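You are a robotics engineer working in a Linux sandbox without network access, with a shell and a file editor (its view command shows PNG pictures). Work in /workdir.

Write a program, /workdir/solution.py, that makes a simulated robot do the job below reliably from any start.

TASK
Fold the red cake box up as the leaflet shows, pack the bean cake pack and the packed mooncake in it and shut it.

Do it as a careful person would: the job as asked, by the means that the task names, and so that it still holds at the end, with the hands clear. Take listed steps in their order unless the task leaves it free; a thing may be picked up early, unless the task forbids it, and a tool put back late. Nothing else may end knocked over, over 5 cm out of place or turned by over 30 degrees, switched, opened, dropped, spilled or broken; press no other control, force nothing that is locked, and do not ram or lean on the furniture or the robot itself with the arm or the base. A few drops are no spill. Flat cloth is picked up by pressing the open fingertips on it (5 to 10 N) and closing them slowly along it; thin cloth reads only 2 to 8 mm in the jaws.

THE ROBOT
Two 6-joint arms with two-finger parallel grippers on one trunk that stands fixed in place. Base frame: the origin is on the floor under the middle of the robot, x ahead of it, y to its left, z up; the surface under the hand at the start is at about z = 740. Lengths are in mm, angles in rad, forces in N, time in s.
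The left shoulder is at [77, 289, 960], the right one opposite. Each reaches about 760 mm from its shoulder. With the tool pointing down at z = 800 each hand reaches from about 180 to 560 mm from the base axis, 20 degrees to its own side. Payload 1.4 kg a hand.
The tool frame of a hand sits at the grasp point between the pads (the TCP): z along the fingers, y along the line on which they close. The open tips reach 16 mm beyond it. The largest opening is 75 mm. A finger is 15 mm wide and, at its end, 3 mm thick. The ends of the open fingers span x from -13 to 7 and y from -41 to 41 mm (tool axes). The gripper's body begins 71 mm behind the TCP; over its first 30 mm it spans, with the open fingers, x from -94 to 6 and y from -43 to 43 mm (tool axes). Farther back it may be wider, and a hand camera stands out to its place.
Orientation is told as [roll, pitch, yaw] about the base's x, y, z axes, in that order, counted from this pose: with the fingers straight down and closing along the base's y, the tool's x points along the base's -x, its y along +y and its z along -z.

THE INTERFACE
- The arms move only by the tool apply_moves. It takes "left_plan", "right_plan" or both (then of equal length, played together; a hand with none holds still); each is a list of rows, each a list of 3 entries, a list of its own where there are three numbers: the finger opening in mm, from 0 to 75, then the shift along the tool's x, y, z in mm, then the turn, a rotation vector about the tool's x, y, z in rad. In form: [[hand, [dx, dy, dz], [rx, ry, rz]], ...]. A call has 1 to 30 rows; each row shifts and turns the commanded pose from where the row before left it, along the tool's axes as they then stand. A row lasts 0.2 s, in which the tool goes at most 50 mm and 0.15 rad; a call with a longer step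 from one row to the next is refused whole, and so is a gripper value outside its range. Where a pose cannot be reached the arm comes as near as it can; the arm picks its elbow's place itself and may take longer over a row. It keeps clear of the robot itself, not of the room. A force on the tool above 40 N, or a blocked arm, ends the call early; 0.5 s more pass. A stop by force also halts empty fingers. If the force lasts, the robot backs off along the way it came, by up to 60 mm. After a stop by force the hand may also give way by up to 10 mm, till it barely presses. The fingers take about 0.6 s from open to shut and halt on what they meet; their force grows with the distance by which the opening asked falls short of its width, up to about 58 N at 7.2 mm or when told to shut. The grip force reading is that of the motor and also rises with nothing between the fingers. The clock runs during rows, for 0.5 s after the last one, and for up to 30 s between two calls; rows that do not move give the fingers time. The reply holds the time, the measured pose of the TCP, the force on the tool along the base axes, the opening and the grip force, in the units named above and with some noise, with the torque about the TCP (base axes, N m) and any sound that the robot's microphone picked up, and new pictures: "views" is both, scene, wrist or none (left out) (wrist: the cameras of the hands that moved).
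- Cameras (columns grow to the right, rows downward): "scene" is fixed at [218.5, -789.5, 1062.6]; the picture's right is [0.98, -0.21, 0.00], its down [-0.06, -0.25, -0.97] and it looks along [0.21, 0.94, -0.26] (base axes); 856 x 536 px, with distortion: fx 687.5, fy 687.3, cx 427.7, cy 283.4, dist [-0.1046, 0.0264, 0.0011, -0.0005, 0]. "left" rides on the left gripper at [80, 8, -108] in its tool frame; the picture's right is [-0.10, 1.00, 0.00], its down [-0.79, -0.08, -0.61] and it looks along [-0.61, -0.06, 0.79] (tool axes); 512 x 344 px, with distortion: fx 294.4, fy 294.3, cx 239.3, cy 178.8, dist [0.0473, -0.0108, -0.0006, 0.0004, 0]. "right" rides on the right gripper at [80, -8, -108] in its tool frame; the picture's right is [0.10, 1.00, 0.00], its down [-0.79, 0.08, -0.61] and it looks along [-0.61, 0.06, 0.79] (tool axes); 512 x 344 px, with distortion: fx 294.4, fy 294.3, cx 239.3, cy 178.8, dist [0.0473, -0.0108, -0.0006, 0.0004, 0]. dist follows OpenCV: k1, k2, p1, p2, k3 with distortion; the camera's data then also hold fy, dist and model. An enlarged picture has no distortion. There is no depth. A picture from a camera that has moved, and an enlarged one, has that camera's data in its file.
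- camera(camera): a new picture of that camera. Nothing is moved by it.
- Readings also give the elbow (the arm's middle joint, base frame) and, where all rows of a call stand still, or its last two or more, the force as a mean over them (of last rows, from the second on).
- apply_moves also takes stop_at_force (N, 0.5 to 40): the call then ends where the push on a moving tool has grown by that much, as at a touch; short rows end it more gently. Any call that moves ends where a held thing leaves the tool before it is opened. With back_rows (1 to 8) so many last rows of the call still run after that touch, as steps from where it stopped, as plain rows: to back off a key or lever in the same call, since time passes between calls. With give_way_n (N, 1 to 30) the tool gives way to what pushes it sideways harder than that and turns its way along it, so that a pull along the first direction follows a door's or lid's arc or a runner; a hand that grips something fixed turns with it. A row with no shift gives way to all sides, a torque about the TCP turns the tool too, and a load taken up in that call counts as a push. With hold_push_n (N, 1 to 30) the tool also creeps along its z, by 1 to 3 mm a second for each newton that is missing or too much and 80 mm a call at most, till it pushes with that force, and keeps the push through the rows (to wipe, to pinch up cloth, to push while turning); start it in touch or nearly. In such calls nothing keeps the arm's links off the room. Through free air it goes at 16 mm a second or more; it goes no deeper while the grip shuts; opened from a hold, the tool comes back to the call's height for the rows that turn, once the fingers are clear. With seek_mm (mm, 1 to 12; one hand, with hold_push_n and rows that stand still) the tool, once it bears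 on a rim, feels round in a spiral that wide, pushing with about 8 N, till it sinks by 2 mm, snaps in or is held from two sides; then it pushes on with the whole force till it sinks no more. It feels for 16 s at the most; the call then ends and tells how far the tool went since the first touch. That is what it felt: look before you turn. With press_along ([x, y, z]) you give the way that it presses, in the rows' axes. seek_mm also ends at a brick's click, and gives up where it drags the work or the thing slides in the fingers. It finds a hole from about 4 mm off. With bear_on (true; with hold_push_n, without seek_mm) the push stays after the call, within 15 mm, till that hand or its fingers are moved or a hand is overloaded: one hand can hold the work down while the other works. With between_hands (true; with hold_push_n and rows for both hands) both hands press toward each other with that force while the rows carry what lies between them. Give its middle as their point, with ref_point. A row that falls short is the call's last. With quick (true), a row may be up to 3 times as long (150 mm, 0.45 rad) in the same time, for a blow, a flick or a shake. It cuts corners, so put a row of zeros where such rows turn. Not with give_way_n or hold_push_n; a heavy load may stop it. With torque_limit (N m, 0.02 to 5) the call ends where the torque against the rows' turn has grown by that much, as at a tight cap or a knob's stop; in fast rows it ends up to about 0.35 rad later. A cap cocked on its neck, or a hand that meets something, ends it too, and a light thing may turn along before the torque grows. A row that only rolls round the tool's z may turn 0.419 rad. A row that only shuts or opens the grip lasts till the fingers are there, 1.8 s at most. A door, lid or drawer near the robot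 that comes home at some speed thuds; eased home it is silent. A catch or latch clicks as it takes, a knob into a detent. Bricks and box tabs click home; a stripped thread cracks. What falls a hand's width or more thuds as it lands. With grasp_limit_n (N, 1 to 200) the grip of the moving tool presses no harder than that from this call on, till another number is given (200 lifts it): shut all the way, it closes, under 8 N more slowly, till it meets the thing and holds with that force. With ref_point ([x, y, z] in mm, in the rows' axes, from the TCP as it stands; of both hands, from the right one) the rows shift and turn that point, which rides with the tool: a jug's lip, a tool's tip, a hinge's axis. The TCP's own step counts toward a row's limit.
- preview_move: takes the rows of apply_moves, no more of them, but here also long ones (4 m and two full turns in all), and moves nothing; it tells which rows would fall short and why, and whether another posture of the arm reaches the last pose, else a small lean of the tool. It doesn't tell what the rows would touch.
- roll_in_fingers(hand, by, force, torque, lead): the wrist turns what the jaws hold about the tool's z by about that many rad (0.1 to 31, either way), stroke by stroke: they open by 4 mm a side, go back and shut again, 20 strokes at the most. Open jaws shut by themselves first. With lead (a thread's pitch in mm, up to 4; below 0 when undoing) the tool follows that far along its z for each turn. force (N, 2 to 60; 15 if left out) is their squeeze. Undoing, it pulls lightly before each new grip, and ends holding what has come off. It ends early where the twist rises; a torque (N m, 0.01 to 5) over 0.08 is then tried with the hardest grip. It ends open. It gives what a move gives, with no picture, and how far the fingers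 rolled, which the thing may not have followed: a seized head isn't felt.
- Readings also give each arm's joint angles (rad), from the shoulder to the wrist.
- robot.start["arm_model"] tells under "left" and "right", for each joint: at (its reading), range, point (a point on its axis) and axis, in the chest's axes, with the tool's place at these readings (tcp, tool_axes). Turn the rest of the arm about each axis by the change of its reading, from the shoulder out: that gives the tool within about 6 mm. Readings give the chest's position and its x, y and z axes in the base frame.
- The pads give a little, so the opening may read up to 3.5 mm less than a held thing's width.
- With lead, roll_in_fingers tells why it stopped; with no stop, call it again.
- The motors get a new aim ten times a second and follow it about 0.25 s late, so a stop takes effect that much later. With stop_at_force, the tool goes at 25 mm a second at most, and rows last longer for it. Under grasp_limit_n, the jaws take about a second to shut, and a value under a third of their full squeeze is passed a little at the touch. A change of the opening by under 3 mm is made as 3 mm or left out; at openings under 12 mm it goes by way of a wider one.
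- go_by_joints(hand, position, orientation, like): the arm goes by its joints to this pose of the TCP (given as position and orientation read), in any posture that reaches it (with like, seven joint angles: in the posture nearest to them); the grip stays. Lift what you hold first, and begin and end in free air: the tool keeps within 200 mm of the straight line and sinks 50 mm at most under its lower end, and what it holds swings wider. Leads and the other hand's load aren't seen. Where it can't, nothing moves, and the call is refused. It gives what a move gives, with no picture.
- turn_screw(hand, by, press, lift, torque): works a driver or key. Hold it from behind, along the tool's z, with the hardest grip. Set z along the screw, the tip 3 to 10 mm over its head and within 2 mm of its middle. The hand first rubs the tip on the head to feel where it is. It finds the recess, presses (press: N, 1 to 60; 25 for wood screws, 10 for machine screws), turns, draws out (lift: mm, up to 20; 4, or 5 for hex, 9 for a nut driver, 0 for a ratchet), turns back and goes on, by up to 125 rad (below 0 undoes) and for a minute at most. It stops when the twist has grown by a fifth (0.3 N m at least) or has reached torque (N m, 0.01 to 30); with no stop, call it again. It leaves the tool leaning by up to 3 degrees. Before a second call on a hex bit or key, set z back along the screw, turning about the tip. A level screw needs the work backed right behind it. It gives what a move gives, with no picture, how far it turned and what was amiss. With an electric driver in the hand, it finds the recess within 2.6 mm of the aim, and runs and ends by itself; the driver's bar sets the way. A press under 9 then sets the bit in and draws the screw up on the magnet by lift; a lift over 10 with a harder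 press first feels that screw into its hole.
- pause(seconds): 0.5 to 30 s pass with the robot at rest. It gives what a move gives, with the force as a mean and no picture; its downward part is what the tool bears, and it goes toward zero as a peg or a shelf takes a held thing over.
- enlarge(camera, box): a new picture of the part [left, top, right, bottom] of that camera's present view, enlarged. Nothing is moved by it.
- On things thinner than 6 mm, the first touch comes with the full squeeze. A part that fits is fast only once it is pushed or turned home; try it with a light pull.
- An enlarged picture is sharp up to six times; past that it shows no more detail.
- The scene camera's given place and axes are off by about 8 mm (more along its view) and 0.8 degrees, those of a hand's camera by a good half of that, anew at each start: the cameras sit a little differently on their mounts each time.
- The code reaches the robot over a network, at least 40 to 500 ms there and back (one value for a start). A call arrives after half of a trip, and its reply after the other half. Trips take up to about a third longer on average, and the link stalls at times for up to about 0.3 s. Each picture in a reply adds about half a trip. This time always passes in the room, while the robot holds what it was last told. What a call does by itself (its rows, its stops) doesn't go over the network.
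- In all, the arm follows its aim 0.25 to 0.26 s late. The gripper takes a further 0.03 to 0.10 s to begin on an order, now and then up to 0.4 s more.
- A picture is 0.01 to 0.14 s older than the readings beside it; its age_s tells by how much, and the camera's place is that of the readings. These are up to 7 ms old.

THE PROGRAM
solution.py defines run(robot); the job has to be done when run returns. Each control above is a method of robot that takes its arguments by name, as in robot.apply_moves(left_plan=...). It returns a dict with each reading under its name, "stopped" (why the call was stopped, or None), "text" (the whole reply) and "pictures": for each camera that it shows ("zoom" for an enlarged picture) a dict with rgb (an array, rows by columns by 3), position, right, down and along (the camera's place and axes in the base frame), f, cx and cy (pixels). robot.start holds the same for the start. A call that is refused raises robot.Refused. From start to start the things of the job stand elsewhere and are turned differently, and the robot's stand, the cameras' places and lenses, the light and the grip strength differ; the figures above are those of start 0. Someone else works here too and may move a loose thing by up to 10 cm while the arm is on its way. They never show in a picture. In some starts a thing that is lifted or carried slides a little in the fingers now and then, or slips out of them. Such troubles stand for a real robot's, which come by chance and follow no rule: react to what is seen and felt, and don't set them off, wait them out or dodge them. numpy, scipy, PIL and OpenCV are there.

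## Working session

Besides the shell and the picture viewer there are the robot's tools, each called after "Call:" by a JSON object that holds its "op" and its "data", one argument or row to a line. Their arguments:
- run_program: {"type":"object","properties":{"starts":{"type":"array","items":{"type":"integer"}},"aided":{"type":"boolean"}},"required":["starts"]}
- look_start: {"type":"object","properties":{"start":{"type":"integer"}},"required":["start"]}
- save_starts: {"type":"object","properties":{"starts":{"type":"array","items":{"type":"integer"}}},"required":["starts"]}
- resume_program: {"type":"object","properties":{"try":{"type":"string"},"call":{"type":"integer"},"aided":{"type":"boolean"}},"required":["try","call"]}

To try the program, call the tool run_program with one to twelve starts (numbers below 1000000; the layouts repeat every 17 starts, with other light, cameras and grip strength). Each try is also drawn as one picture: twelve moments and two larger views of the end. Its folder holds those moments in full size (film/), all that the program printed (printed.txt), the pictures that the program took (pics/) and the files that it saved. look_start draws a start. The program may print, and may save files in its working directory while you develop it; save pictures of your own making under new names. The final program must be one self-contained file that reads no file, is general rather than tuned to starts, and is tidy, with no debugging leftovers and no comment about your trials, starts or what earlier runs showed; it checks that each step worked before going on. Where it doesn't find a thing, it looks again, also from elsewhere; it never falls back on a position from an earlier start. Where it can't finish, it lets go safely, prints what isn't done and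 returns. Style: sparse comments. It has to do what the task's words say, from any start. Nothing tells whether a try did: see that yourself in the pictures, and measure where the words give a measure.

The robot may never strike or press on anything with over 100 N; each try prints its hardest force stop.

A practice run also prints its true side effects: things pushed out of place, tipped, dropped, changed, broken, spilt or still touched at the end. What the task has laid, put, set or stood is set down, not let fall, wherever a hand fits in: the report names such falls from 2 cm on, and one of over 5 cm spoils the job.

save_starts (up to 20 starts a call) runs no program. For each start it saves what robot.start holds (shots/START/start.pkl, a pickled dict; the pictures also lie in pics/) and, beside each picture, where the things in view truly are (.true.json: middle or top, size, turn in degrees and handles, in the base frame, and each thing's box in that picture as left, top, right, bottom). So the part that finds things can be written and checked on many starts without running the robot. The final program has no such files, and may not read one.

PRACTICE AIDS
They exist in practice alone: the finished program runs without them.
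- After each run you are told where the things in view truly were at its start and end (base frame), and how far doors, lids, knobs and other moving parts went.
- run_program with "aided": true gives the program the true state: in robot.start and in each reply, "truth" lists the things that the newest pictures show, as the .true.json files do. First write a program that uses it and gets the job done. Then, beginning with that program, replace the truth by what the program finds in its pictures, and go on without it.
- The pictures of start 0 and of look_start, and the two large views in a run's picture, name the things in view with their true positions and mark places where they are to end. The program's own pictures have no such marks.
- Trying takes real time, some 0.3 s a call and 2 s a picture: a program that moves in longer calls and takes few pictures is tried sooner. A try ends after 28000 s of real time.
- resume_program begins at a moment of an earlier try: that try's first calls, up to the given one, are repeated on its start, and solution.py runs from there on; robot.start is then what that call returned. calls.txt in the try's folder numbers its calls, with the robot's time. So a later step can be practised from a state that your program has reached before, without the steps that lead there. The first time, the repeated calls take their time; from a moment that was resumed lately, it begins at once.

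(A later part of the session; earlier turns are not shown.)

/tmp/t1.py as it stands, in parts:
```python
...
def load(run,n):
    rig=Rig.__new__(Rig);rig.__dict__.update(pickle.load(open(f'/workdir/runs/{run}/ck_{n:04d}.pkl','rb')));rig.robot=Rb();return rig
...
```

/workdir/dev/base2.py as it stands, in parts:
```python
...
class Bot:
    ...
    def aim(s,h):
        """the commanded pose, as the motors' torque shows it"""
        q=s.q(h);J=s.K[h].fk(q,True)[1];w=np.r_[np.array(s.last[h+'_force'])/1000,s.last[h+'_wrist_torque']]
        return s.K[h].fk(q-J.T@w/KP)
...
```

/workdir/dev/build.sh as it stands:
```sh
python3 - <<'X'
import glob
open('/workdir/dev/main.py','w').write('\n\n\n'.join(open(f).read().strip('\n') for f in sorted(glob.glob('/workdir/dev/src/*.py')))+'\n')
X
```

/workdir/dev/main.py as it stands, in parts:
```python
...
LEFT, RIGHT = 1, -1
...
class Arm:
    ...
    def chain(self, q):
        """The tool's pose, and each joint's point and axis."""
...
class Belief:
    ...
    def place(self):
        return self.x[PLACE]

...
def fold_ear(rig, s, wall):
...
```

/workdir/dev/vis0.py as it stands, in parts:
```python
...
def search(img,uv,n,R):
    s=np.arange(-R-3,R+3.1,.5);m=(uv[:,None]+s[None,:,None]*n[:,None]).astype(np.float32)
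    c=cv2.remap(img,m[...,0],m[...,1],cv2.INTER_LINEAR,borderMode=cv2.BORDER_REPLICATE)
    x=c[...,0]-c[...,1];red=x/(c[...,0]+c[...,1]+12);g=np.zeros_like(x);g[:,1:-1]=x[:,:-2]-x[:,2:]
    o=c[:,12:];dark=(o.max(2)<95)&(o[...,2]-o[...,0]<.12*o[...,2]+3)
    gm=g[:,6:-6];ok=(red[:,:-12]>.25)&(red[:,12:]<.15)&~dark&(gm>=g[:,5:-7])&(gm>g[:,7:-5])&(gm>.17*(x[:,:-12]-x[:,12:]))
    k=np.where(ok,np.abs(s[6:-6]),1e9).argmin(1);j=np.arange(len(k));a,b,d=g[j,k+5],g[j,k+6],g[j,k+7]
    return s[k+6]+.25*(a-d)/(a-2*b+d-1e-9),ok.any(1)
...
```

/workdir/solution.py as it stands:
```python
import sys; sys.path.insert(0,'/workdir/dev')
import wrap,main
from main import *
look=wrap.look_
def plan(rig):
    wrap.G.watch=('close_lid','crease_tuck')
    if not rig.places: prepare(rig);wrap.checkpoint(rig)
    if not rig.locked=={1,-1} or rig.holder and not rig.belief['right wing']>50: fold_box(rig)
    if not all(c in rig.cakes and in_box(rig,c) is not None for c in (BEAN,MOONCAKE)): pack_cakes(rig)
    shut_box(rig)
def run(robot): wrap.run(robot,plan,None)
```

```bash
cd /workdir; sed -n '/def handpts/,/WARN={}/p' dev/mock.py | cut -c1-250; cat > /tmp/t16.py <<'E'
import sys;sys.path.insert(0,'/tmp')
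from t1 import *
import glob,re,os
class Done(Exception): pass
def trace(run,call):
    rig=load(run,call);out=[]
    def send(rows,**k):
        rig.aim.update({s:a for s,(a,o) in rows[-1].items()});out.append((rig.state[LEFT][0].copy(),rows[-1][LEFT][0],rig.state[LEFT]))
        if len(out)==3: raise Done
    rig.send=send;rig.adrift=set()
    try: fold_ear(rig,LEFT,'front')
    except Done: pass
    return rig,out
for f in sorted(glob.glob('/workdir/runs/11[89]_start*/log.txt')):
    run=f.split('/')[-2];L=open(f).read().split('\n')
    calls=[int(l.split()[0]) for l in L if 'fold_ear>look' in l and ' lbe:' in l and re.search(r'lbe:(8|9|10)\d',l) and re.search(r'lfe:-?\d\b|lfe:-\d\d',l)]
    if not calls: continue
    cks=sorted(int(x[-8:-4]) for x in glob.glob(os.path.dirname(f)+'/ck_*'));c=min(k for k in cks if k>=calls[-1])
    rig,out=trace(run,c);q,A,st=out[2];arm=rig.belief.arms[LEFT];M,P,_=arm.chain(q)
    lean=max([int(m) for m in re.findall(r'leant on something, up to (\d+)',open(f).read())],default=0)
    print(run[9:],'lean',lean,'q',np.degrees(q).round(),'off',np.degrees(rig.belief.x[:6]).round(),'J4',P[3].round(),'J5',P[4].round(),'elbow',P[2].round(),'box',rig.belief.place.round())
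E
python3 /tmp/t16.py 2>&1 | tail -30
```

```text
def handpts(op):
    P=[((80,0,-108),25),((45,0,-95),10)]
    for y in (-1,1):
        for x in (0,-44,-88): P+=[((x,y*37,-77),7),((x,y*37,-96),7)]
        P+=[((0,y*(op/2+2),14),3),((0,y*(op/2+6),-25),8),((-40,y*(op/2+6),-25),8)]
    P+=[((-44,0,-130),32),((-44,0,-180),32)]
    return np.array([p for p,r in P],float),np.array([r for p,r in P],float)
def parts(K,q,op):
    M,J,P=K.fk(q,True);A=J[3:].T
    tp=lambda L:np.array(L,float)@M[:3,:3].T+M[:3,3]
    seg=lambda a,b,n=6:a+np.linspace(0,1,n)[:,None]*(b-a)
    w=tp([[-44,0,-166]])[0]
    return dict(cam=(tp([[80,0,-108]]),25),stick=(tp([[55,0,-98],[30,0,-92]]),12),body=(tp([[x,y,z] for x in(0,-44,-88) for y in(-37,0,37) for z in(-77,-96)]),15),
      fing=(tp([[x,y*op/2,z] for x,z in((0,14),(0,-25),(-40,-25)) for y in(-1,1)]),10),j6=(seg(tp([[-44,0,-110]])[0],w,4),36),
      j5=(seg(w,w+A[4]*np.sign(A[4]@(w-P[0]))*60,4),45),j4=(seg(w,P[3],4),42),fore=(seg(P[3],P[2],12),46))
WARN={}
114 lean 0 q [   9.   34.  117.   34.   46. -101.] off [-1. -0.  0.  3. -1.  0.] J4 [393. 249. 993.] J5 [426. 244. 916.] elbow [ 225.  275. 1179.] box [410. 115.   0.]
115 lean 0 q [  10.   36.  115.   37.   45. -108.] off [-2. -2.  2.  0. -0.  6.] J4 [403. 241. 990.] J5 [432. 236. 912.] elbow [ 232.  270. 1174.] box [413. 113.  -1.]
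116 lean 0 q [  10.   36.  114.   36.   46. -103.] off [-2. -1.  2.  2. -0.  1.] J4 [406. 241. 992.] J5 [436. 236. 914.] elbow [ 233.  271. 1173.] box [416. 115.  -1.]
117 lean 0 q [   7.   35.  115.   39.   46. -103.] off [ 0. -0.  1. -2. -1.  1.] J4 [402. 258. 991.] J5 [428. 255. 912.] elbow [ 231.  279. 1176.] box [411. 115.  -0.]
118 lean 10 q [  7.  35. 115.  36.  44. -97.] off [ 2. -0.  1.  1.  1. -3.] J4 [405. 259. 993.] J5 [437. 255. 916.] elbow [ 232.  279. 1175.] box [413. 111.  -1.]
119 lean 11 q [  10.   35.  115.   36.   46. -101.] off [-1. -1.  1.  1. -1. -0.] J4 [402. 242. 992.] J5 [433. 237. 914.] elbow [ 231.  271. 1175.] box [413. 110.  -1.]
123 lean 10 q [   8.   35.  116.   35.   46. -100.] off [-1. -1.  0.  2. -1. -1.] J4 [400. 252. 993.] J5 [431. 248. 915.] elbow [ 229.  276. 1177.] box [413. 115.  -0.]
124 lean 10 q [   8.   37.  113.   44.   45. -102.] off [ 0. -1.  2. -6.  0. -0.] J4 [410. 253. 990.] J5 [430. 251. 908.] elbow [ 236.  276. 1172.] box [414. 113.  -1.]
126 lean 0 q [   8.   35.  116.   39.   46. -105.] off [ 0. -1.  0. -2. -2.  4.] J4 [399. 252. 990.] J5 [425. 248. 910.] elbow [ 231.  276. 1176.] box [410. 111.  -1.]
127 lean 0 q [  10.   35.  115.   36.   48. -102.] off [-2. -1.  2.  1. -3.  1.] J4 [401. 240. 992.] J5 [432. 235. 914.] elbow [ 230.  270. 1175.] box [411. 112.  -1.]
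144 lean 9 q [  10.   36.  114.   37.   48. -104.] off [-1. -1.  1.  1. -3.  1.] J4 [404. 242. 992.] J5 [434. 237. 914.] elbow [ 232.  271. 1174.] box [412. 112.  -2.]
128 lean 11 q [  7.  35. 116.  39.  43. -97.] off [ 1. -2.  1. -2.  2. -4.] J4 [402. 258. 992.] J5 [428. 255. 912.] elbow [ 231.  279. 1176.] box [412. 113.   0.]
129 lean 11 q [   9.   35.  116.   33.   46. -100.] off [-1. -2.  1.  3. -1. -1.] J4 [398. 246. 993.] J5 [431. 240. 917.] elbow [ 228.  273. 1177.] box [411. 115.  -0.]
130 lean 10 q [   9.   34.  117.   36.   43. -100.] off [-0. -0. -1.  1.  2. -1.] J4 [395. 250. 993.] J5 [425. 245. 914.] elbow [ 227.  275. 1178.] box [410. 113.  -1.]
131 lean 0 q [   9.   34.  117.   34.   46. -101.] off [-1.  0.  0.  3. -1.  0.] J4 [395. 245. 993.] J5 [427. 239. 916.] elbow [ 226.  273. 1178.] box [411. 114.  -0.]
133 lean 10 q [  10.   35.  116.   35.   46. -102.] off [-2. -1.  1.  2. -0.  1.] J4 [399. 241. 992.] J5 [431. 235. 915.] elbow [ 229.  270. 1176.] box [412. 114.  -1.]
134 lean 9 q [   7.   36.  115.   40.   46. -104.] off [ 0. -0.  1. -2. -1.  1.] J4 [404. 257. 991.] J5 [429. 254. 911.] elbow [ 232.  279. 1175.] box [410. 114.  -1.]
135 lean 11 q [  7.  35. 115.  35.  44. -97.] off [ 2. -1.  1.  1.  0. -3.] J4 [404. 259. 993.] J5 [436. 255. 915.] elbow [ 232.  280. 1176.] box [413. 111.  -0.]
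136 lean 11 q [   9.   34.  117.   35.   46. -100.] off [-1. -1.  1.  1. -1. -0.] J4 [395. 244. 993.] J5 [426. 239. 915.] elbow [ 226.  272. 1178.] box [407. 112.  -1.]
137 lean 0 q [   7.   35.  116.   38.   46. -100.] off [ 1. -0. -0. -2. -1. -0.] J4 [399. 256. 991.] J5 [425. 253. 911.] elbow [ 230.  278. 1177.] box [411. 109.  -0.]
139 lean 10 q [   8.   36.  114.   40.   46. -100.] off [-1. -1.  0. -1. -1. -2.] J4 [406. 248. 992.] J5 [432. 244. 912.] elbow [ 233.  274. 1174.] box [415. 112.  -1.]
```

```bash
cd /workdir; sh dev/build.sh; cp dev/main.py solution.py; wc -l solution.py dev/src/*.py; python3 -c "import solution"
```

```text
  1876 solution.py
   225 dev/src/a_geom.py
   446 dev/src/b_see.py
   227 dev/src/c_move.py
   509 dev/src/d_fold.py
   290 dev/src/e_items.py
   141 dev/src/f_shut.py
    38 dev/src/g_run.py
  3752 total
```

```bash
cd /workdir; cat dev/src/d_fold.py
```

```text
# ---------------------------------------------------------------- getting ready

def survey(rig):
    """Finds the flat blank, and learns from it how the cameras sit."""
    def pictures(*views):
        shots = []
        for view in views:
            with suppress(Stopped):
                rig.go({s: [viewing(s, *view), Way()] for s in HAND})
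            shots += rig.shoot()
        return shots

    belief = rig.belief
    belief.moved([330, 0, 0], 0)
    shots = pictures((0, 15, 0, (60, 150, 0), 420), (-40, 10, 0, (20, 130, 0), 420), (20, 10, 10, (60, 300, 0), 420))
    for s in HAND:
        with suppress(Trouble):
            belief.see_fingertips([shot for shot in shots if shot.s == s])
    if not belief.find_blank(shots):
        shots = pictures((0, 0, 0, (140, 140, 0), 420), (-20, 20, 0, (-30, 200, 0), 380), (30, 5, 20, (100, 380, 0), 420))
        if not belief.find_blank(shots):
            raise Trouble('the flat box is not to be found')
    return shots


def calibrate(rig):
    """Looks at the blank from postures like those of the work, to learn each arm's errors."""
    for s in HAND:
        for view in ((-90, -20, 0, (0, -10, 0), 300), (-90, 0, 30, (60, 40, 0), 300), (-90, 10, -15, (0, 40, 0), 300),
                     (-45, 0, 0, (60, 20, 0), 240), (0, 15, 0, (50, 60, 0), 380), (30, 5, 0, (90, 80, 0), 260),
                     (30, 0, -40, (80, 20, 0), 330), (35, -12, -45, (170, 0, 45), 330), (0, -10, -15, (140, 80, 0), 260)):
            with suppress(Stopped):
                rig.go({s: [shift(viewing(s, *view), max(330 - rig.belief.place[0], 0)), Way()]})
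            rig.glance(s)
        rig.go({s: resting(s)})


def offset_to(rig, place):
    return xy_yaw(inv(rig.box) @ flat(*place))


def stands_at(rig, place, mm=15, degrees=5):
    return (np.abs(offset_to(rig, place)) < [mm, mm, degrees]).all()


def clear_of_trunk(rig):
    return np.clip(270 - rig.belief.place[0], 0, 40)


def shove(rig, place, press=8):
    """Both hands press on the flat side flaps and draw the blank along; it follows only in part."""
    offset = offset_to(rig, place)
    offset /= max(1, np.linalg.norm(offset[:2]) / 80, abs(offset[2]) / 14)
    grips = {s: leaning(s, clear_of_trunk(rig), 125, 3, 25, -80 - s * rig.belief.place[2]) for s in HAND}
    G, ways = flat(*offset * [1.3, 1.3, 1.7], 0), {}
    for s, M in grips.items():
        way = (G @ M - M)[:3, 3]
        force = 0.55 * press * way / max(np.linalg.norm(way), 10) - press * UP
        ways[s] = [M, Way(force=-press * UP), Way(force=force), Way(shift(M, *way), force), Way(force=-press * UP), Way(),
                   shift(M, *way + 70 * UP)]
    rig.go({s: [Way(shift(M, z=70), opening=0), shift(M, z=20)] for s, M in grips.items()})
    rig.go(ways, step=12)
    rig.belief.moved(xy_yaw(rig.box @ flat(*offset, 0)), 5 + 0.2 * np.linalg.norm(offset[:2]) + abs(offset[2]))
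    rig.belief.doubt(3, 'back')
    look(rig)


def drag_blank(rig, place, mm=12, degrees=5):
    ensure(rig, 'moving the blank', lambda: stands_at(rig, place, mm, degrees), lambda _: shove(rig, place), 8)


# ---------------------------------------------------------------- front and back wall

def press_on(rig, s, M, force=12, others={}):
    rig.go({s: [shift(M, z=5), Way(force=-5 * UP)], **others}, step=12)
    rig.go({s: Way(shift(M, z=rig.tip(s)[2, 3]), -force * UP)})


def lift_edge(rig, s, u, edge, length, top, lift, pitch, press):
    """Sets a pad against a flat flap's cut edge and swings the flap up by friction."""
    out = np.array([0, s, 0.0])

    def at(v, z):
        return rolled(s, [u, s * v, z], 8, pitch) @ frame(origin=-37.5 * out)

    def pad():
        return apply(rig.tip(s), 37.5 * out)[1:] * [s, 1]

    def arc(angle, clear=0):
        c, sn = cos_sin(angle)
        force = min(angle / 19, 1) * lift * (c * UP - sn * out) - 6 * (c * out + sn * UP)
        return Way(at(v - length + (length + clear) * c, z + (length + clear) * sn), force * (clear == 0))

    rig.go({s: [Way(at(edge + 10, 50), opening=75), at(edge + 9, 14), Way()]})
    rig.glance(s)
    rig.go({s: [at(edge + 8, 3), Way(at(edge + 8, 0), -3 * UP)]}, step=6)
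    z = pad()[1]
    rig.work(s, [Way(at(edge - 3, z), -3 * UP - 3 * out), Way(force=-3 * UP - 7 * out)], press, step=4)
    v, z = pad()
    if v < edge - 18:
        raise Stopped('the finger has slid over the edge')
    rig.work(s, [arc(a) for a in np.linspace(0, top, int(top / 6) + 2)], press, step=8)
    rig.work(s, [arc(top, 5), arc(top, 18), at(v + 12, z + length + 20)], press, step=10)


def bend_wing(rig, attempt):
    """A bend in the lid's left wing lets a finger get under the lid."""
    hold = leaning(RIGHT, 175, 45, 0, 30, -55)
    rig.go({LEFT: pose(198, 110, 70, 0, -8), RIGHT: Way(shift(hold, z=50), opening=0)})
    press_on(rig, RIGHT, hold)
    lift_edge(rig, LEFT, 198, 133, 56, 55 + 4 * attempt, 2, -8, 12)
    rig.go({RIGHT: [shift(hold, z=8), shift(hold, z=50)]})
    rig.belief.expect({'left wing': (18, 10)})
    rig.belief.loosen(5, 0.3)
    look(rig, 'left wing')


def bend_back(rig, attempt):
    hold, top = leaning(RIGHT, clear_of_trunk(rig), 35, 0, 32), 60 + 3 * attempt

    def wedge(v, z, force=0):
        return Way(pose(198, v, z, 18, 0, -58), np.array([0, -force, 0]), 0)

    def arc(angle, force=0, v=55):
        c, s = cos_sin(angle)
        yaw, roll = np.interp(angle, [30, 70], [18, 0]), np.interp(angle, [40, 80], [-58, -45])
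        return Way(pose(61.5 + 135 * c, v, 135 * s, yaw, 0, roll), force * np.array([-s, 0, c]))

    rig.go({RIGHT: [Way(), Way(shift(hold, z=50), opening=0)],
            LEFT: [pose(130, 200, 130, 10, -5, -30), wedge(160, 40), wedge(150, 15)]})
    rig.glance(LEFT)
    press_on(rig, RIGHT, hold, others={LEFT: [wedge(140, 6), wedge(135, 5)]})
    rig.work(LEFT, [wedge(100, 5, 1), wedge(80, 8, 2), wedge(55, 14, 3)], counter=1.3, step=8)
    rig.go({LEFT: [arc(a, 1.2) for a in np.linspace(10, top, 6)]}, step=12)
    rig.go({LEFT: [arc(a) for a in np.linspace(top - 15, 15, 3)] + [arc(15, v=160), pose(130, 200, 130, 10, -5, -30)]})
    rig.go({RIGHT: [shift(hold, z=8), shift(hold, z=60)]})
    rig.belief.expect({'back': (28, 12), 'left wing': (25, 8), 'lid': (0, 2)})
    rig.belief.loosen(8, 0.5)
    look(rig, 'back')


def bend_front(rig, attempt):
    """With the front wall held on the table, lifting the rest by the lid breaks in its crease."""
    hold, back, top = leaning(RIGHT, -98, 35, 0, 32), rig.belief['back'], 60 + 4 * attempt

    def arc(tilt, angle, force=0, v=58):
        (c, s), (c2, s2) = cos_sin(tilt), cos_sin(tilt + angle)
        yaw, roll = np.interp(tilt + angle, [45, 90], [28, 0]), np.interp(tilt + angle, [50, 90], [-60, -45])
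        return Way(pose(-61.5 + 123 * c + 90 * c2, v, max(123 * s + 90 * s2, 6), yaw, 0, roll), force * np.array([-s2, 0, c2]), 0)

    rig.go({RIGHT: [Way(), Way(shift(hold, z=50), opening=0)], LEFT: [pose(110, 200, 120, 10, 0, -35), arc(0, back - 16, v=170)]})
    press_on(rig, RIGHT, hold, others={LEFT: [arc(0, back - 16, v=100), arc(0, back - 16)]})
    rig.go({LEFT: [arc(0, back - 4)] + [arc(t, back + min(t, 22) - 4, 1) for t in np.linspace(10, top, 6)]}, step=15)
    rig.go({LEFT: [arc(t, back - 4) for t in np.linspace(top - 10, 20, 4)]}, step=20)
    rig.go({RIGHT: [shift(hold, z=z) for z in (5, 15, 30, 70)],
            LEFT: [arc(12, back - 4), arc(5, back - 6), arc(0, back - 16), arc(0, back - 16, v=170)]}, step=15)
    rig.go({LEFT: pose(90, 200, 130, 10, 0, -35)})
    rig.belief.expect({'front': (24, 10), 'back': (back - 4, 7)})
    rig.belief.loosen(10, 1)
    look(rig, 'front', 'back')


def overfold(rig, arc, angle, top, press):
    """Pushes ever harder till the wall has gone to `top`: it springs back by nearly half."""
    for force in (6, 9, 12, 14, 16, 18):
        if angle() > top - 2:
            break
        rig.work(LEFT, [arc(min(angle() + 6, top + 2), force)], press, 0, step=4)


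def see_raised(rig, wall):
    """A wall that has gone all the way has pushed its ears back; one that has not has left them as they were."""
    ears = [f'{side} {wall} ear' for side in HAND.values()]
    otherwise = {wall: (55, 14), **{ear: (rig.belief[ear], 3) for ear in ears}}
    rig.belief.expect({wall: (85, 12), **{ear: (-25, 14) for ear in ears}})
    rig.belief.loosen(10, 0.5)
    look(rig, wall, otherwise=otherwise)


def raise_front(rig, attempt):
    hold, start = leaning(RIGHT, 18, 55, 0, 33), min(rig.belief['front'], 80)

    def arc(angle, force=0):
        c, s = cos_sin(angle)
        low, r = lookup(angle, [70, 100], [(20, 68), (0, 52)])
        M = pose(-61.5 - r * c - 5 * s, 45, max(r * s - low, 6) + 1.5 - 4 * min(c, 0), -90, -25)
        return Way(M, force * (angle > start + 5) * np.array([s, 0, c]), 0)

    def angle():
        u, _, z = rig.tip(LEFT)[:3, 3]
        return 180 - np.degrees(np.arctan2(z - 1.5, u + 61.5) - 4.5 / np.hypot(z, u + 61.5))

    first = arc(start).pose
    rig.go({LEFT: Way(shift(first, -12, 0, 70), opening=0), RIGHT: Way(shift(hold, z=70), opening=0)})
    press_on(rig, RIGHT, hold, 13)
    rig.go({LEFT: [shift(first, -12), shift(first, -10)]}, step=12)
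    rig.work(LEFT, [arc(a, 2.5) for a in np.arange(start, 91, 10)], 13, step=8)
    rig.work(LEFT, [arc(a, 3.5) for a in range(100, 141, 10)], step=8)
    overfold(rig, arc, angle, 157 + 4 * attempt, 10)
    rig.work(LEFT, [arc(a) for a in range(140, 79, -15)] + [pose(-95, 45, 100, -90, -25)], step=12)
    rig.go({RIGHT: [shift(hold, z=6), shift(hold, z=100)]})
    rig.belief.doubt(5, 'back')
    see_raised(rig, 'front')


def raise_back(rig, attempt):
    hold, start = pose(-15, -125, 0, 0, 0, 38), min(rig.belief['back'], 78)

    def arc(angle, force=0, r=162, inward=0, v=60):
        c, s = cos_sin(angle)
        t = np.interp(r, [50, 162], [1, 0])
        yaw, roll = np.interp(angle, [20, 75], [35, 0]) - 25 * t, np.interp(angle, [50, 90], [-58, -45]) + 12 * t
        M = pose(61.5 + r * c + 4 * t * s, v - 10 * t, max(r * s, 6) + t * (1.5 - 4 * c), yaw, 0, roll)
        return Way(M, force * np.array([-s, 0, c]) - inward * np.array([c, 0, s]), 0)

    def angle():
        u, _, z = rig.tip(LEFT)[:3, 3]
        return np.degrees(np.arctan2(z - 1.5, u - 61.5) + 4 / np.hypot(z, u - 61.5))

    rig.go({RIGHT: [Way(shift(hold, z=110), opening=0), shift(hold, z=30)],
            LEFT: [pose(100, 200, 130, 20, 0, -40), arc(start - 12, v=170)]})
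    press_on(rig, RIGHT, hold, 9)
    rig.go({LEFT: [arc(start - 12, v=100), arc(start - 12)]})
    rig.work(LEFT, [arc(a, 1.1) for a in np.linspace(start, 130, 11)], 9, step=15)
    rig.work(LEFT, [arc(132 if r > 90 else 135, 200 / r, r, 120 / r) for r in (140, 120, 100, 80, 65, 50)], 9, step=9)
    overfold(rig, lambda a, force: arc(a, force, 50), angle, 157 + 4 * attempt, 9)
    rig.go({LEFT: [arc(a, r=r) for a, r in np.linspace((angle(), 50), (80, 150), 8)] + [arc(70, v=170)]}, step=20)
    rig.go({RIGHT: [shift(hold, z=6), shift(hold, z=110)], LEFT: [Way(), pose(40, 200, 160, 0, -5, -30)]})
    rig.belief.expect({'lid': (0, 5), 'left wing': (25, 8)})
    see_raised(rig, 'back')


# ---------------------------------------------------------------- ears and side walls

def let_go(rig):
    s = rig.holder
    if s:
        M = rig.planned(s)
        rig.go({s: shift(M, v=-3 * s)})
        rig.grip(s, 30)
        rig.go({s: [shift(M, 0, 5 * s, 42), shift(M, 0, 28 * s, 75), shift(M, 0, 85 * s, 110), resting(s)]})
        rig.holder = None
        rig.belief.loosen(8, 0.3)
        look(rig)


def hold_box(rig, s):
    """Pinches the front wall and bears down on it."""
    M = leaning(s, -61.5, 40, 38, 35)
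    for _ in range(3):
        if rig.holder == s:
            return
        let_go(rig)
        rig.go({s: [Way(shift(M, 0, 30 * s, 85), opening=50), shift(M, 0, 8 * s, 40), M, Way()]}, step=15)
        rig.grip(s, 0)
        rig.go({s: Way(shift(M, z=-1), -8 * UP)})
        rig.holder = s
        rig.belief.expect({'front': (90, 4)})
        rig.belief.loosen(5, 0.5)
        if 0.5 < rig.gap(s) < 7:
            look(rig)
        else:
            let_go(rig)
    if rig.holder != s:
        raise Trouble('holding the box')


def carry_box(rig, s, place):
    def attempt(_):
        hold_box(rig, s)
        G, M = flat(*offset_to(rig, place), 0), shift(rig.planned(s), z=1)
        rig.go({s: [M] + [between(np.eye(4), G, t) @ M for t in fractions(3)] + [Way(force=-8 * UP)],
                -s: [Way()] + [between(np.eye(4), G, t) @ rig.planned(-s) for t in fractions(3)]}, step=15)
        rig.belief.moved(place, 8)
        look(rig)

    ensure(rig, 'moving the box', lambda: stands_at(rig, place, 12, 7), attempt)


def fold_ear(rig, s, wall):
    name, end = f'{HAND[s]} {wall} ear', 1 if wall == 'back' else -1
    upright, start = rig.belief[wall] - 3, min(rig.belief[name], 60)
    turns = ([(30, 0, -58), (45, 15, -45), (45, 15, -45), (60, 15, -45)] if wall == 'back' else
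             [(-115, -30, 30), (-115, -30, 30), (-105, -45, 5), (-105, -45, 0)])

    def arc(angle, clear=5, force=0, r=45, up=0):
        F = fold({wall: upright, name: angle})[name]
        u, v, z = apply(F, [end * 79.5, s * (85 + r), -clear])
        return Way(sided(s, u, s * v, z + up, *lookup(angle, [20, 50, 120, 150], turns)), force * F[:3, 2], 0)

    via = sided(s, 20, 200, 130, 20, 0, -45) if wall == 'back' else sided(s, -50, 200, 110, -80, -15)
    outside = 90 if wall == 'back' else 68
    rig.go({s: [via, arc(start, 10, r=outside + 10, up=70), arc(start, 16, r=outside), arc(start, 16)]})
    rig.go({s: [arc(a, force=1.2) for a in np.linspace(start, 90, 9)] + [arc(a, force=1.5) for a in range(105, 160, 15)]
            + [arc(160, force=2.5)]}, step=10)
    rig.go({s: Way(shift(rig.planned(s), 8 * end, -2 * s), np.array([3.5 * end, -0.5 * s, 0]))}, step=6)
    rig.go({s: [arc(a) for a in range(130, 69, -15)] + [arc(70, 25), arc(70, 50, up=60), via]}, step=15)
    rig.belief.expect({name: (70, 35), wall: (rig.belief[wall], 4)})
    rig.belief.loosen(4, 0.5)
    look(rig, name)


def nudge_back(rig, s, way, angle):
    """The back wall's crease has some slack, within which a light push on the wing sets it."""
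    start, lid, via = rig.belief['back'], rig.belief['lid'], sided(s, 40, 200, 160, 20, 0, -45)

    def at(back, v=112):
        u, _, z = spot({'back': back, 'lid': lid}, 'lid', 196, 0, -6 * way)
        return sided(s, u, v, z, 20, 0, -50)

    rig.go({s: [Way(via, opening=0), at(start - 11 * way, 175), at(start - 11 * way)]})
    rig.go({s: [at(angle), Way()]}, step=6)
    rig.go({s: [at(angle - 10 * way), at(angle - 10 * way, 175), via]}, step=12)
    rig.belief.expect({'back': (87, 5), 'lid': (lid, 2)})
    look(rig, 'back')


def tilt_front(rig, angle):
    G = fold({'front': angle})['front'] @ inv(fold({'front': rig.belief['front']})['front'])
    rig.go({rig.holder: [Way(G @ rig.planned(rig.holder), -8 * UP), Way(force=-8 * UP)]})
    rig.belief.expect({'front': (angle, 3)})
    rig.belief.loosen(2, 0.3)
    look(rig, 'front')


def flatten_wing(rig):
    def at(wing, lid, clear=5):
        return pose(*spot({'back': 88, 'lid': lid, 'left wing': wing}, 'left wing', 198, 122, clear), 20, 0, -50)

    wing, lid, via = rig.belief['left wing'], rig.belief['lid'], pose(0, 190, 150, 20, 0, -45)
    rig.go({LEFT: [Way(via, opening=0), shift(at(wing, lid), -20, 50), at(wing, lid, 15)]})
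    rig.go({LEFT: [Way(at(wing, lid), np.array([0.5, 0, 0])), Way(at(0, -14), np.array([2, 0, 0])),
                   Way(at(-25, -20), np.array([2, -0.5, 0]))]}, step=8)
    rig.go({LEFT: [at(0, -8), at(10, -4, 20), shift(at(10, -4, 20), 0, 50), via]}, step=15)
    rig.belief.expect({'left wing': (5, 10), 'lid': (-6, 6)})
    look(rig, 'left wing')


def bend_side(rig, s, attempt):
    rig.go({s: sided(s, -35, 200, 100, 0, -6)})
    lift_edge(rig, s, -35, 227.5, 68, 65, 2.8, -6, 8)
    rig.belief.expect({HAND[s] + ' inner': (18, 10), HAND[s] + ' top': (0, 3), HAND[s] + ' outer': (0, 2)})
    rig.belief.loosen(4, 0.5)
    look(rig, HAND[s] + ' inner')


SIDE, SIDE_U, SIDE_PITCH = ('outer', 'top', 'inner'), -22, -18


def on_side(s, angles, r, roll, opening=0, push=0, pull=0):
    """The inner finger's tip on the side's inner wall, r from its crease."""
    names = [f'{HAND[s]} {part}' for part in SIDE]
    F = fold(dict(zip(names, angles)))[names[2]]
    M = rolled(s, apply(F, [SIDE_U, s * (163.1 + r), -2 if opening else -3]), roll, SIDE_PITCH)
    return Way(M @ frame(origin=[0, s * (opening / 2 + min(opening, 1.5)), 0]), push * F[:3, 2] + pull * s * F[:3, 1], opening)


def swing_side_up(rig, s):
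    rig.go({s: [Way(sided(s, SIDE_U, 260, 60, 0, 0, -30), opening=0), sided(s, SIDE_U, 245, 15, 0, 0, -50)]})
    ways = [on_side(s, *way) for way in (
        ((0, 12, 30), 28, 52, 0, 1), ((15, 15, 38), 25, 50, 0, 2), ((30, 16, 36), 22, 47, 10, 2),
        ((45, 14, 33), 19, 42, 35, 2), ((60, 13, 33), 19, 38, 52, 2), ((75, 14, 33), 19, 35, 52, 2))]
    rig.work(s, [sided(s, SIDE_U, 205, 7, 0, 0, -50)] + ways, 8, 0.8, step=10, smooth=True)


def bend_outer(rig, s):
    """A first swing of the side takes the ears along, which may tip the back wall."""
    swing_side_up(rig, s)
    rig.work(s, on_side(s, (90, 14, 33), 19, 32, 52, 2), 8, 0.8, step=6)
    away = on_side(s, (35, 0, 10), 19, 40, 52).pose
    rig.work(s, [on_side(s, (60, 5, 20), 19, 38, 52), away, shift(away, 0, 55 * s, 30)], 8, step=15)
    rig.belief.expect({HAND[s] + ' outer': (42, 10), HAND[s] + ' top': (0, 3), HAND[s] + ' inner': (20, 8), 'back': (84, 6)})
    rig.belief.doubt(4, HAND[s] + ' front ear', HAND[s] + ' back ear')
    look(rig, HAND[s] + ' outer', 'back')


def roll_side(rig, s):
    """Pushing close to the crease, with a pull, makes the narrow top strip bend before the inner wall does."""
    swing_side_up(rig, s)
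    for step, ways in ((6, [((90, 17, 38), 19, 32, 52, 3, 1), ((90, 42, 48), 19, 28, 52, 8, 1.5)]),
                       (4, [((90, 70, 50), 19, 22, 52, 8, 5)]), (4, [((90, 100, 50), 20, 14, 48, 7, 7)])):
        rig.work(s, [on_side(s, *way) for way in ways], 8, 0.8, step=step, smooth=True)


def bend_top(rig, s):
    """Pushes a side that has sprung back upright, feels its way up onto the top strip and bears down on that."""
    def at(v, z, push=0, press=0, lean=30):
        return Way(leaning(s, -8, v, z, lean), np.array([0, -s * push, -press]), 0)

    rig.go({s: [at(200, 100), at(155, 42)]})
    rig.work(s, [at(125, 44, 1), at(93, 58, 2.5)], 8, 0.8, step=6)
    corner = s * rig.tip(s)[1, 3] - 10
    for z in range(70, 92, 3):
        rig.work(s, at(corner, z, 2.5), 8, 0.8, step=6)
        if s * rig.tip(s)[1, 3] < corner + 3:
            break
    z = rig.tip(s)[2, 3]
    rig.work(s, [at(corner, z - 2, 2.5, 8), at(corner - 1, z - 3, 2.5, 10, 0), at(corner - 2, z - 7, 3, 27, 0)], 8, 0.8, step=6)
    rig.work(s, [at(corner, z, 3), at(130, 65), at(160, 70), at(200, 110)], 8, step=15)


def catch_side(rig, s):
    """Gets a side that has sprung back between the jaws; the outer finger raises it."""
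    def at(v, z, roll, opening, push=0):
        M = rolled(s, [SIDE_U, s * v, z], roll, SIDE_PITCH) @ frame(origin=[0, -s * opening / 2, 0])
        return Way(M, np.array([0, -s * push, 0]), opening)

    bend_top(rig, s)
    rig.go({s: [at(200, 100, 40, 75), at(155, 42, 48, 75)]})
    rig.work(s, [at(125, 42, 48, 75, 1), at(92, 52, 40, 70, 2.5), at(92, 47, 20, 55, 2.5)], 8, 0.8, step=8, smooth=True)


def lock_side(rig, s):
    """Rolls the side's inner wall over the ears, squeezes it home and presses the tabs into their slots."""
    names, u, pitch = [f'{HAND[s]} {part}' for part in SIDE], SIDE_U, SIDE_PITCH
    rig.heard = ''
    (roll_side if rig.belief[names[1]] + rig.belief[names[2]] < 75 else catch_side)(rig, s)
    for step, ways in ((5, [((90, 95, 55), 36, 4, 46, 3, 4), ((90, 88, 60), 50, -8, 46, 3, 1)]),
                       (3, [((90, 80, 75), 50, -8, 34, 3, -2), ((90, 75, 90), 50, -8, 26, 2, -3),
                            ((90, 72, 105), 50, -7, 15, 1, -3)])):
        rig.work(s, [on_side(s, *way) for way in ways], 8, 0.8, step=step, smooth=True)
    M = sided(s, u, 85, 24, 0, pitch)
    rig.go({s: [Way(M, opening=0)] + [Way()] * 3})
    v = rig.tip(s)[1, 3]
    rig.grip(s, 0, grasp_limit_n=9)
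    rig.go({s: [Way(M, -10 * UP), Way(shift(M, z=-14), -18 * UP)]}, step=4)
    rig.go({s: shift(M, z=-10)})
    clicked, M = 'click' in rig.heard, pose(u + 12, v - 3 * s, 74, 0, pitch)
    rig.grip(s, 24 if clicked else 70, grasp_limit_n=200)
    rig.go({s: [shift(M, -8, 2 * s, -20), shift(M, z=16)]})
    if clicked:
        rig.grip(s, 0)
        rig.go({s: [M, Way(M, -4 * UP)]}, step=5)
        if rig.tip(s)[2, 3] > 62:
            rig.go({s: Way(M, -23 * UP)})
        rig.go({s: [M, shift(M, 0, 10 * s, 40)]})
        rig.locked.add(s)
        rig.belief.fix({**dict(zip(names, (90, 92, 87))), HAND[s] + ' front ear': 90, HAND[s] + ' back ear': 90})
        rig.belief.expect({'front': (90, 1.5), 'back': (90, 1.5)})
        if -s in rig.locked:
            rig.belief.fix({'front': 90, 'back': 89.5})
    else:
        rig.belief.expect({**dict(zip(names, ((50, 12), (37, 8), (65, 20)))), 'back': (rig.belief['back'], 4)})
    rig.belief.expect({'lid': (rig.belief['lid'], 3)})
    rig.belief.loosen(6, 0.5)
    look(rig)


def build_side(rig, s, place, attempt):
    """The side's top strip only passes between front and back wall while neither leans in, nor far out."""
    belief, side, aims = rig.belief, HAND[s], {1: 85, -1: 92}

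    def hold():
        carry_box(rig, -s, place)
        hold_box(rig, -s)

    def held(action, *args):
        hold()
        action(rig, *args)

    def clear_wing(most):
        ensure(rig, 'flattening the wing', lambda: s == RIGHT or belief['left wing'] < most, lambda _: held(flatten_wing))

    def upright(*walls):
        return all(85 < belief[wall] < 90.2 for wall in walls)

    def set_walls(_):
        hold()
        if not upright('back'):
            way = 1 if belief['back'] < 88 else -1
            nudge_back(rig, s, way, aims[way])
            aims[way] += np.clip(88 - belief['back'], -4, 5)
        if not upright('front'):
            tilt_front(rig, 87.5)

    clear_wing(14)
    for wall in ('back', 'front'):
        ear = f'{side} {wall} ear'
        ensure(rig, f'folding the {ear}', lambda: belief[ear] > 74, lambda _: held(fold_ear, s, wall))
    ensure(rig, f'bending the {side} side', lambda: sum(belief[f'{side} {part}'] for part in SIDE) > 13,
           lambda n: held(bend_side, s, n))
    clear_wing(7)
    if not rig.locked:
        ensure(rig, f'raising the {side} side', lambda: belief[side + ' outer'] > 25, lambda _: held(bend_outer, s))
        with suppress(Trouble):
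            ensure(rig, 'setting the walls upright', lambda: rig.holder and upright('front', 'back'), set_walls, 6)
    elif attempt:
        held(tilt_front, 87)
    hold_box(rig, -s)
    lock_side(rig, s)


def fold_box(rig):
    belief, (near, far, middle, last) = rig.belief, rig.places
    for what, crease, least, step, place in (
            ('bending the wing', 'left wing', 12, bend_wing, near), ('bending the back wall', 'back', 18, bend_back, near),
            ('bending the front wall', 'front', 16, bend_front, far), ('raising the front wall', 'front', 83, raise_front, far),
            ('raising the back wall', 'back', 83, raise_back, far)):
        def attempt(number):
            drag_blank(rig, place, 14, 7)
            step(rig, number)

        ensure(rig, what, lambda: belief[crease] > least, attempt, 5)
    for s in (RIGHT, LEFT):
        ensure(rig, f'locking the {HAND[s]} side', lambda: s in rig.locked, lambda n: build_side(rig, s, middle, n))
    carry_box(rig, RIGHT, last)
    let_go(rig)
```

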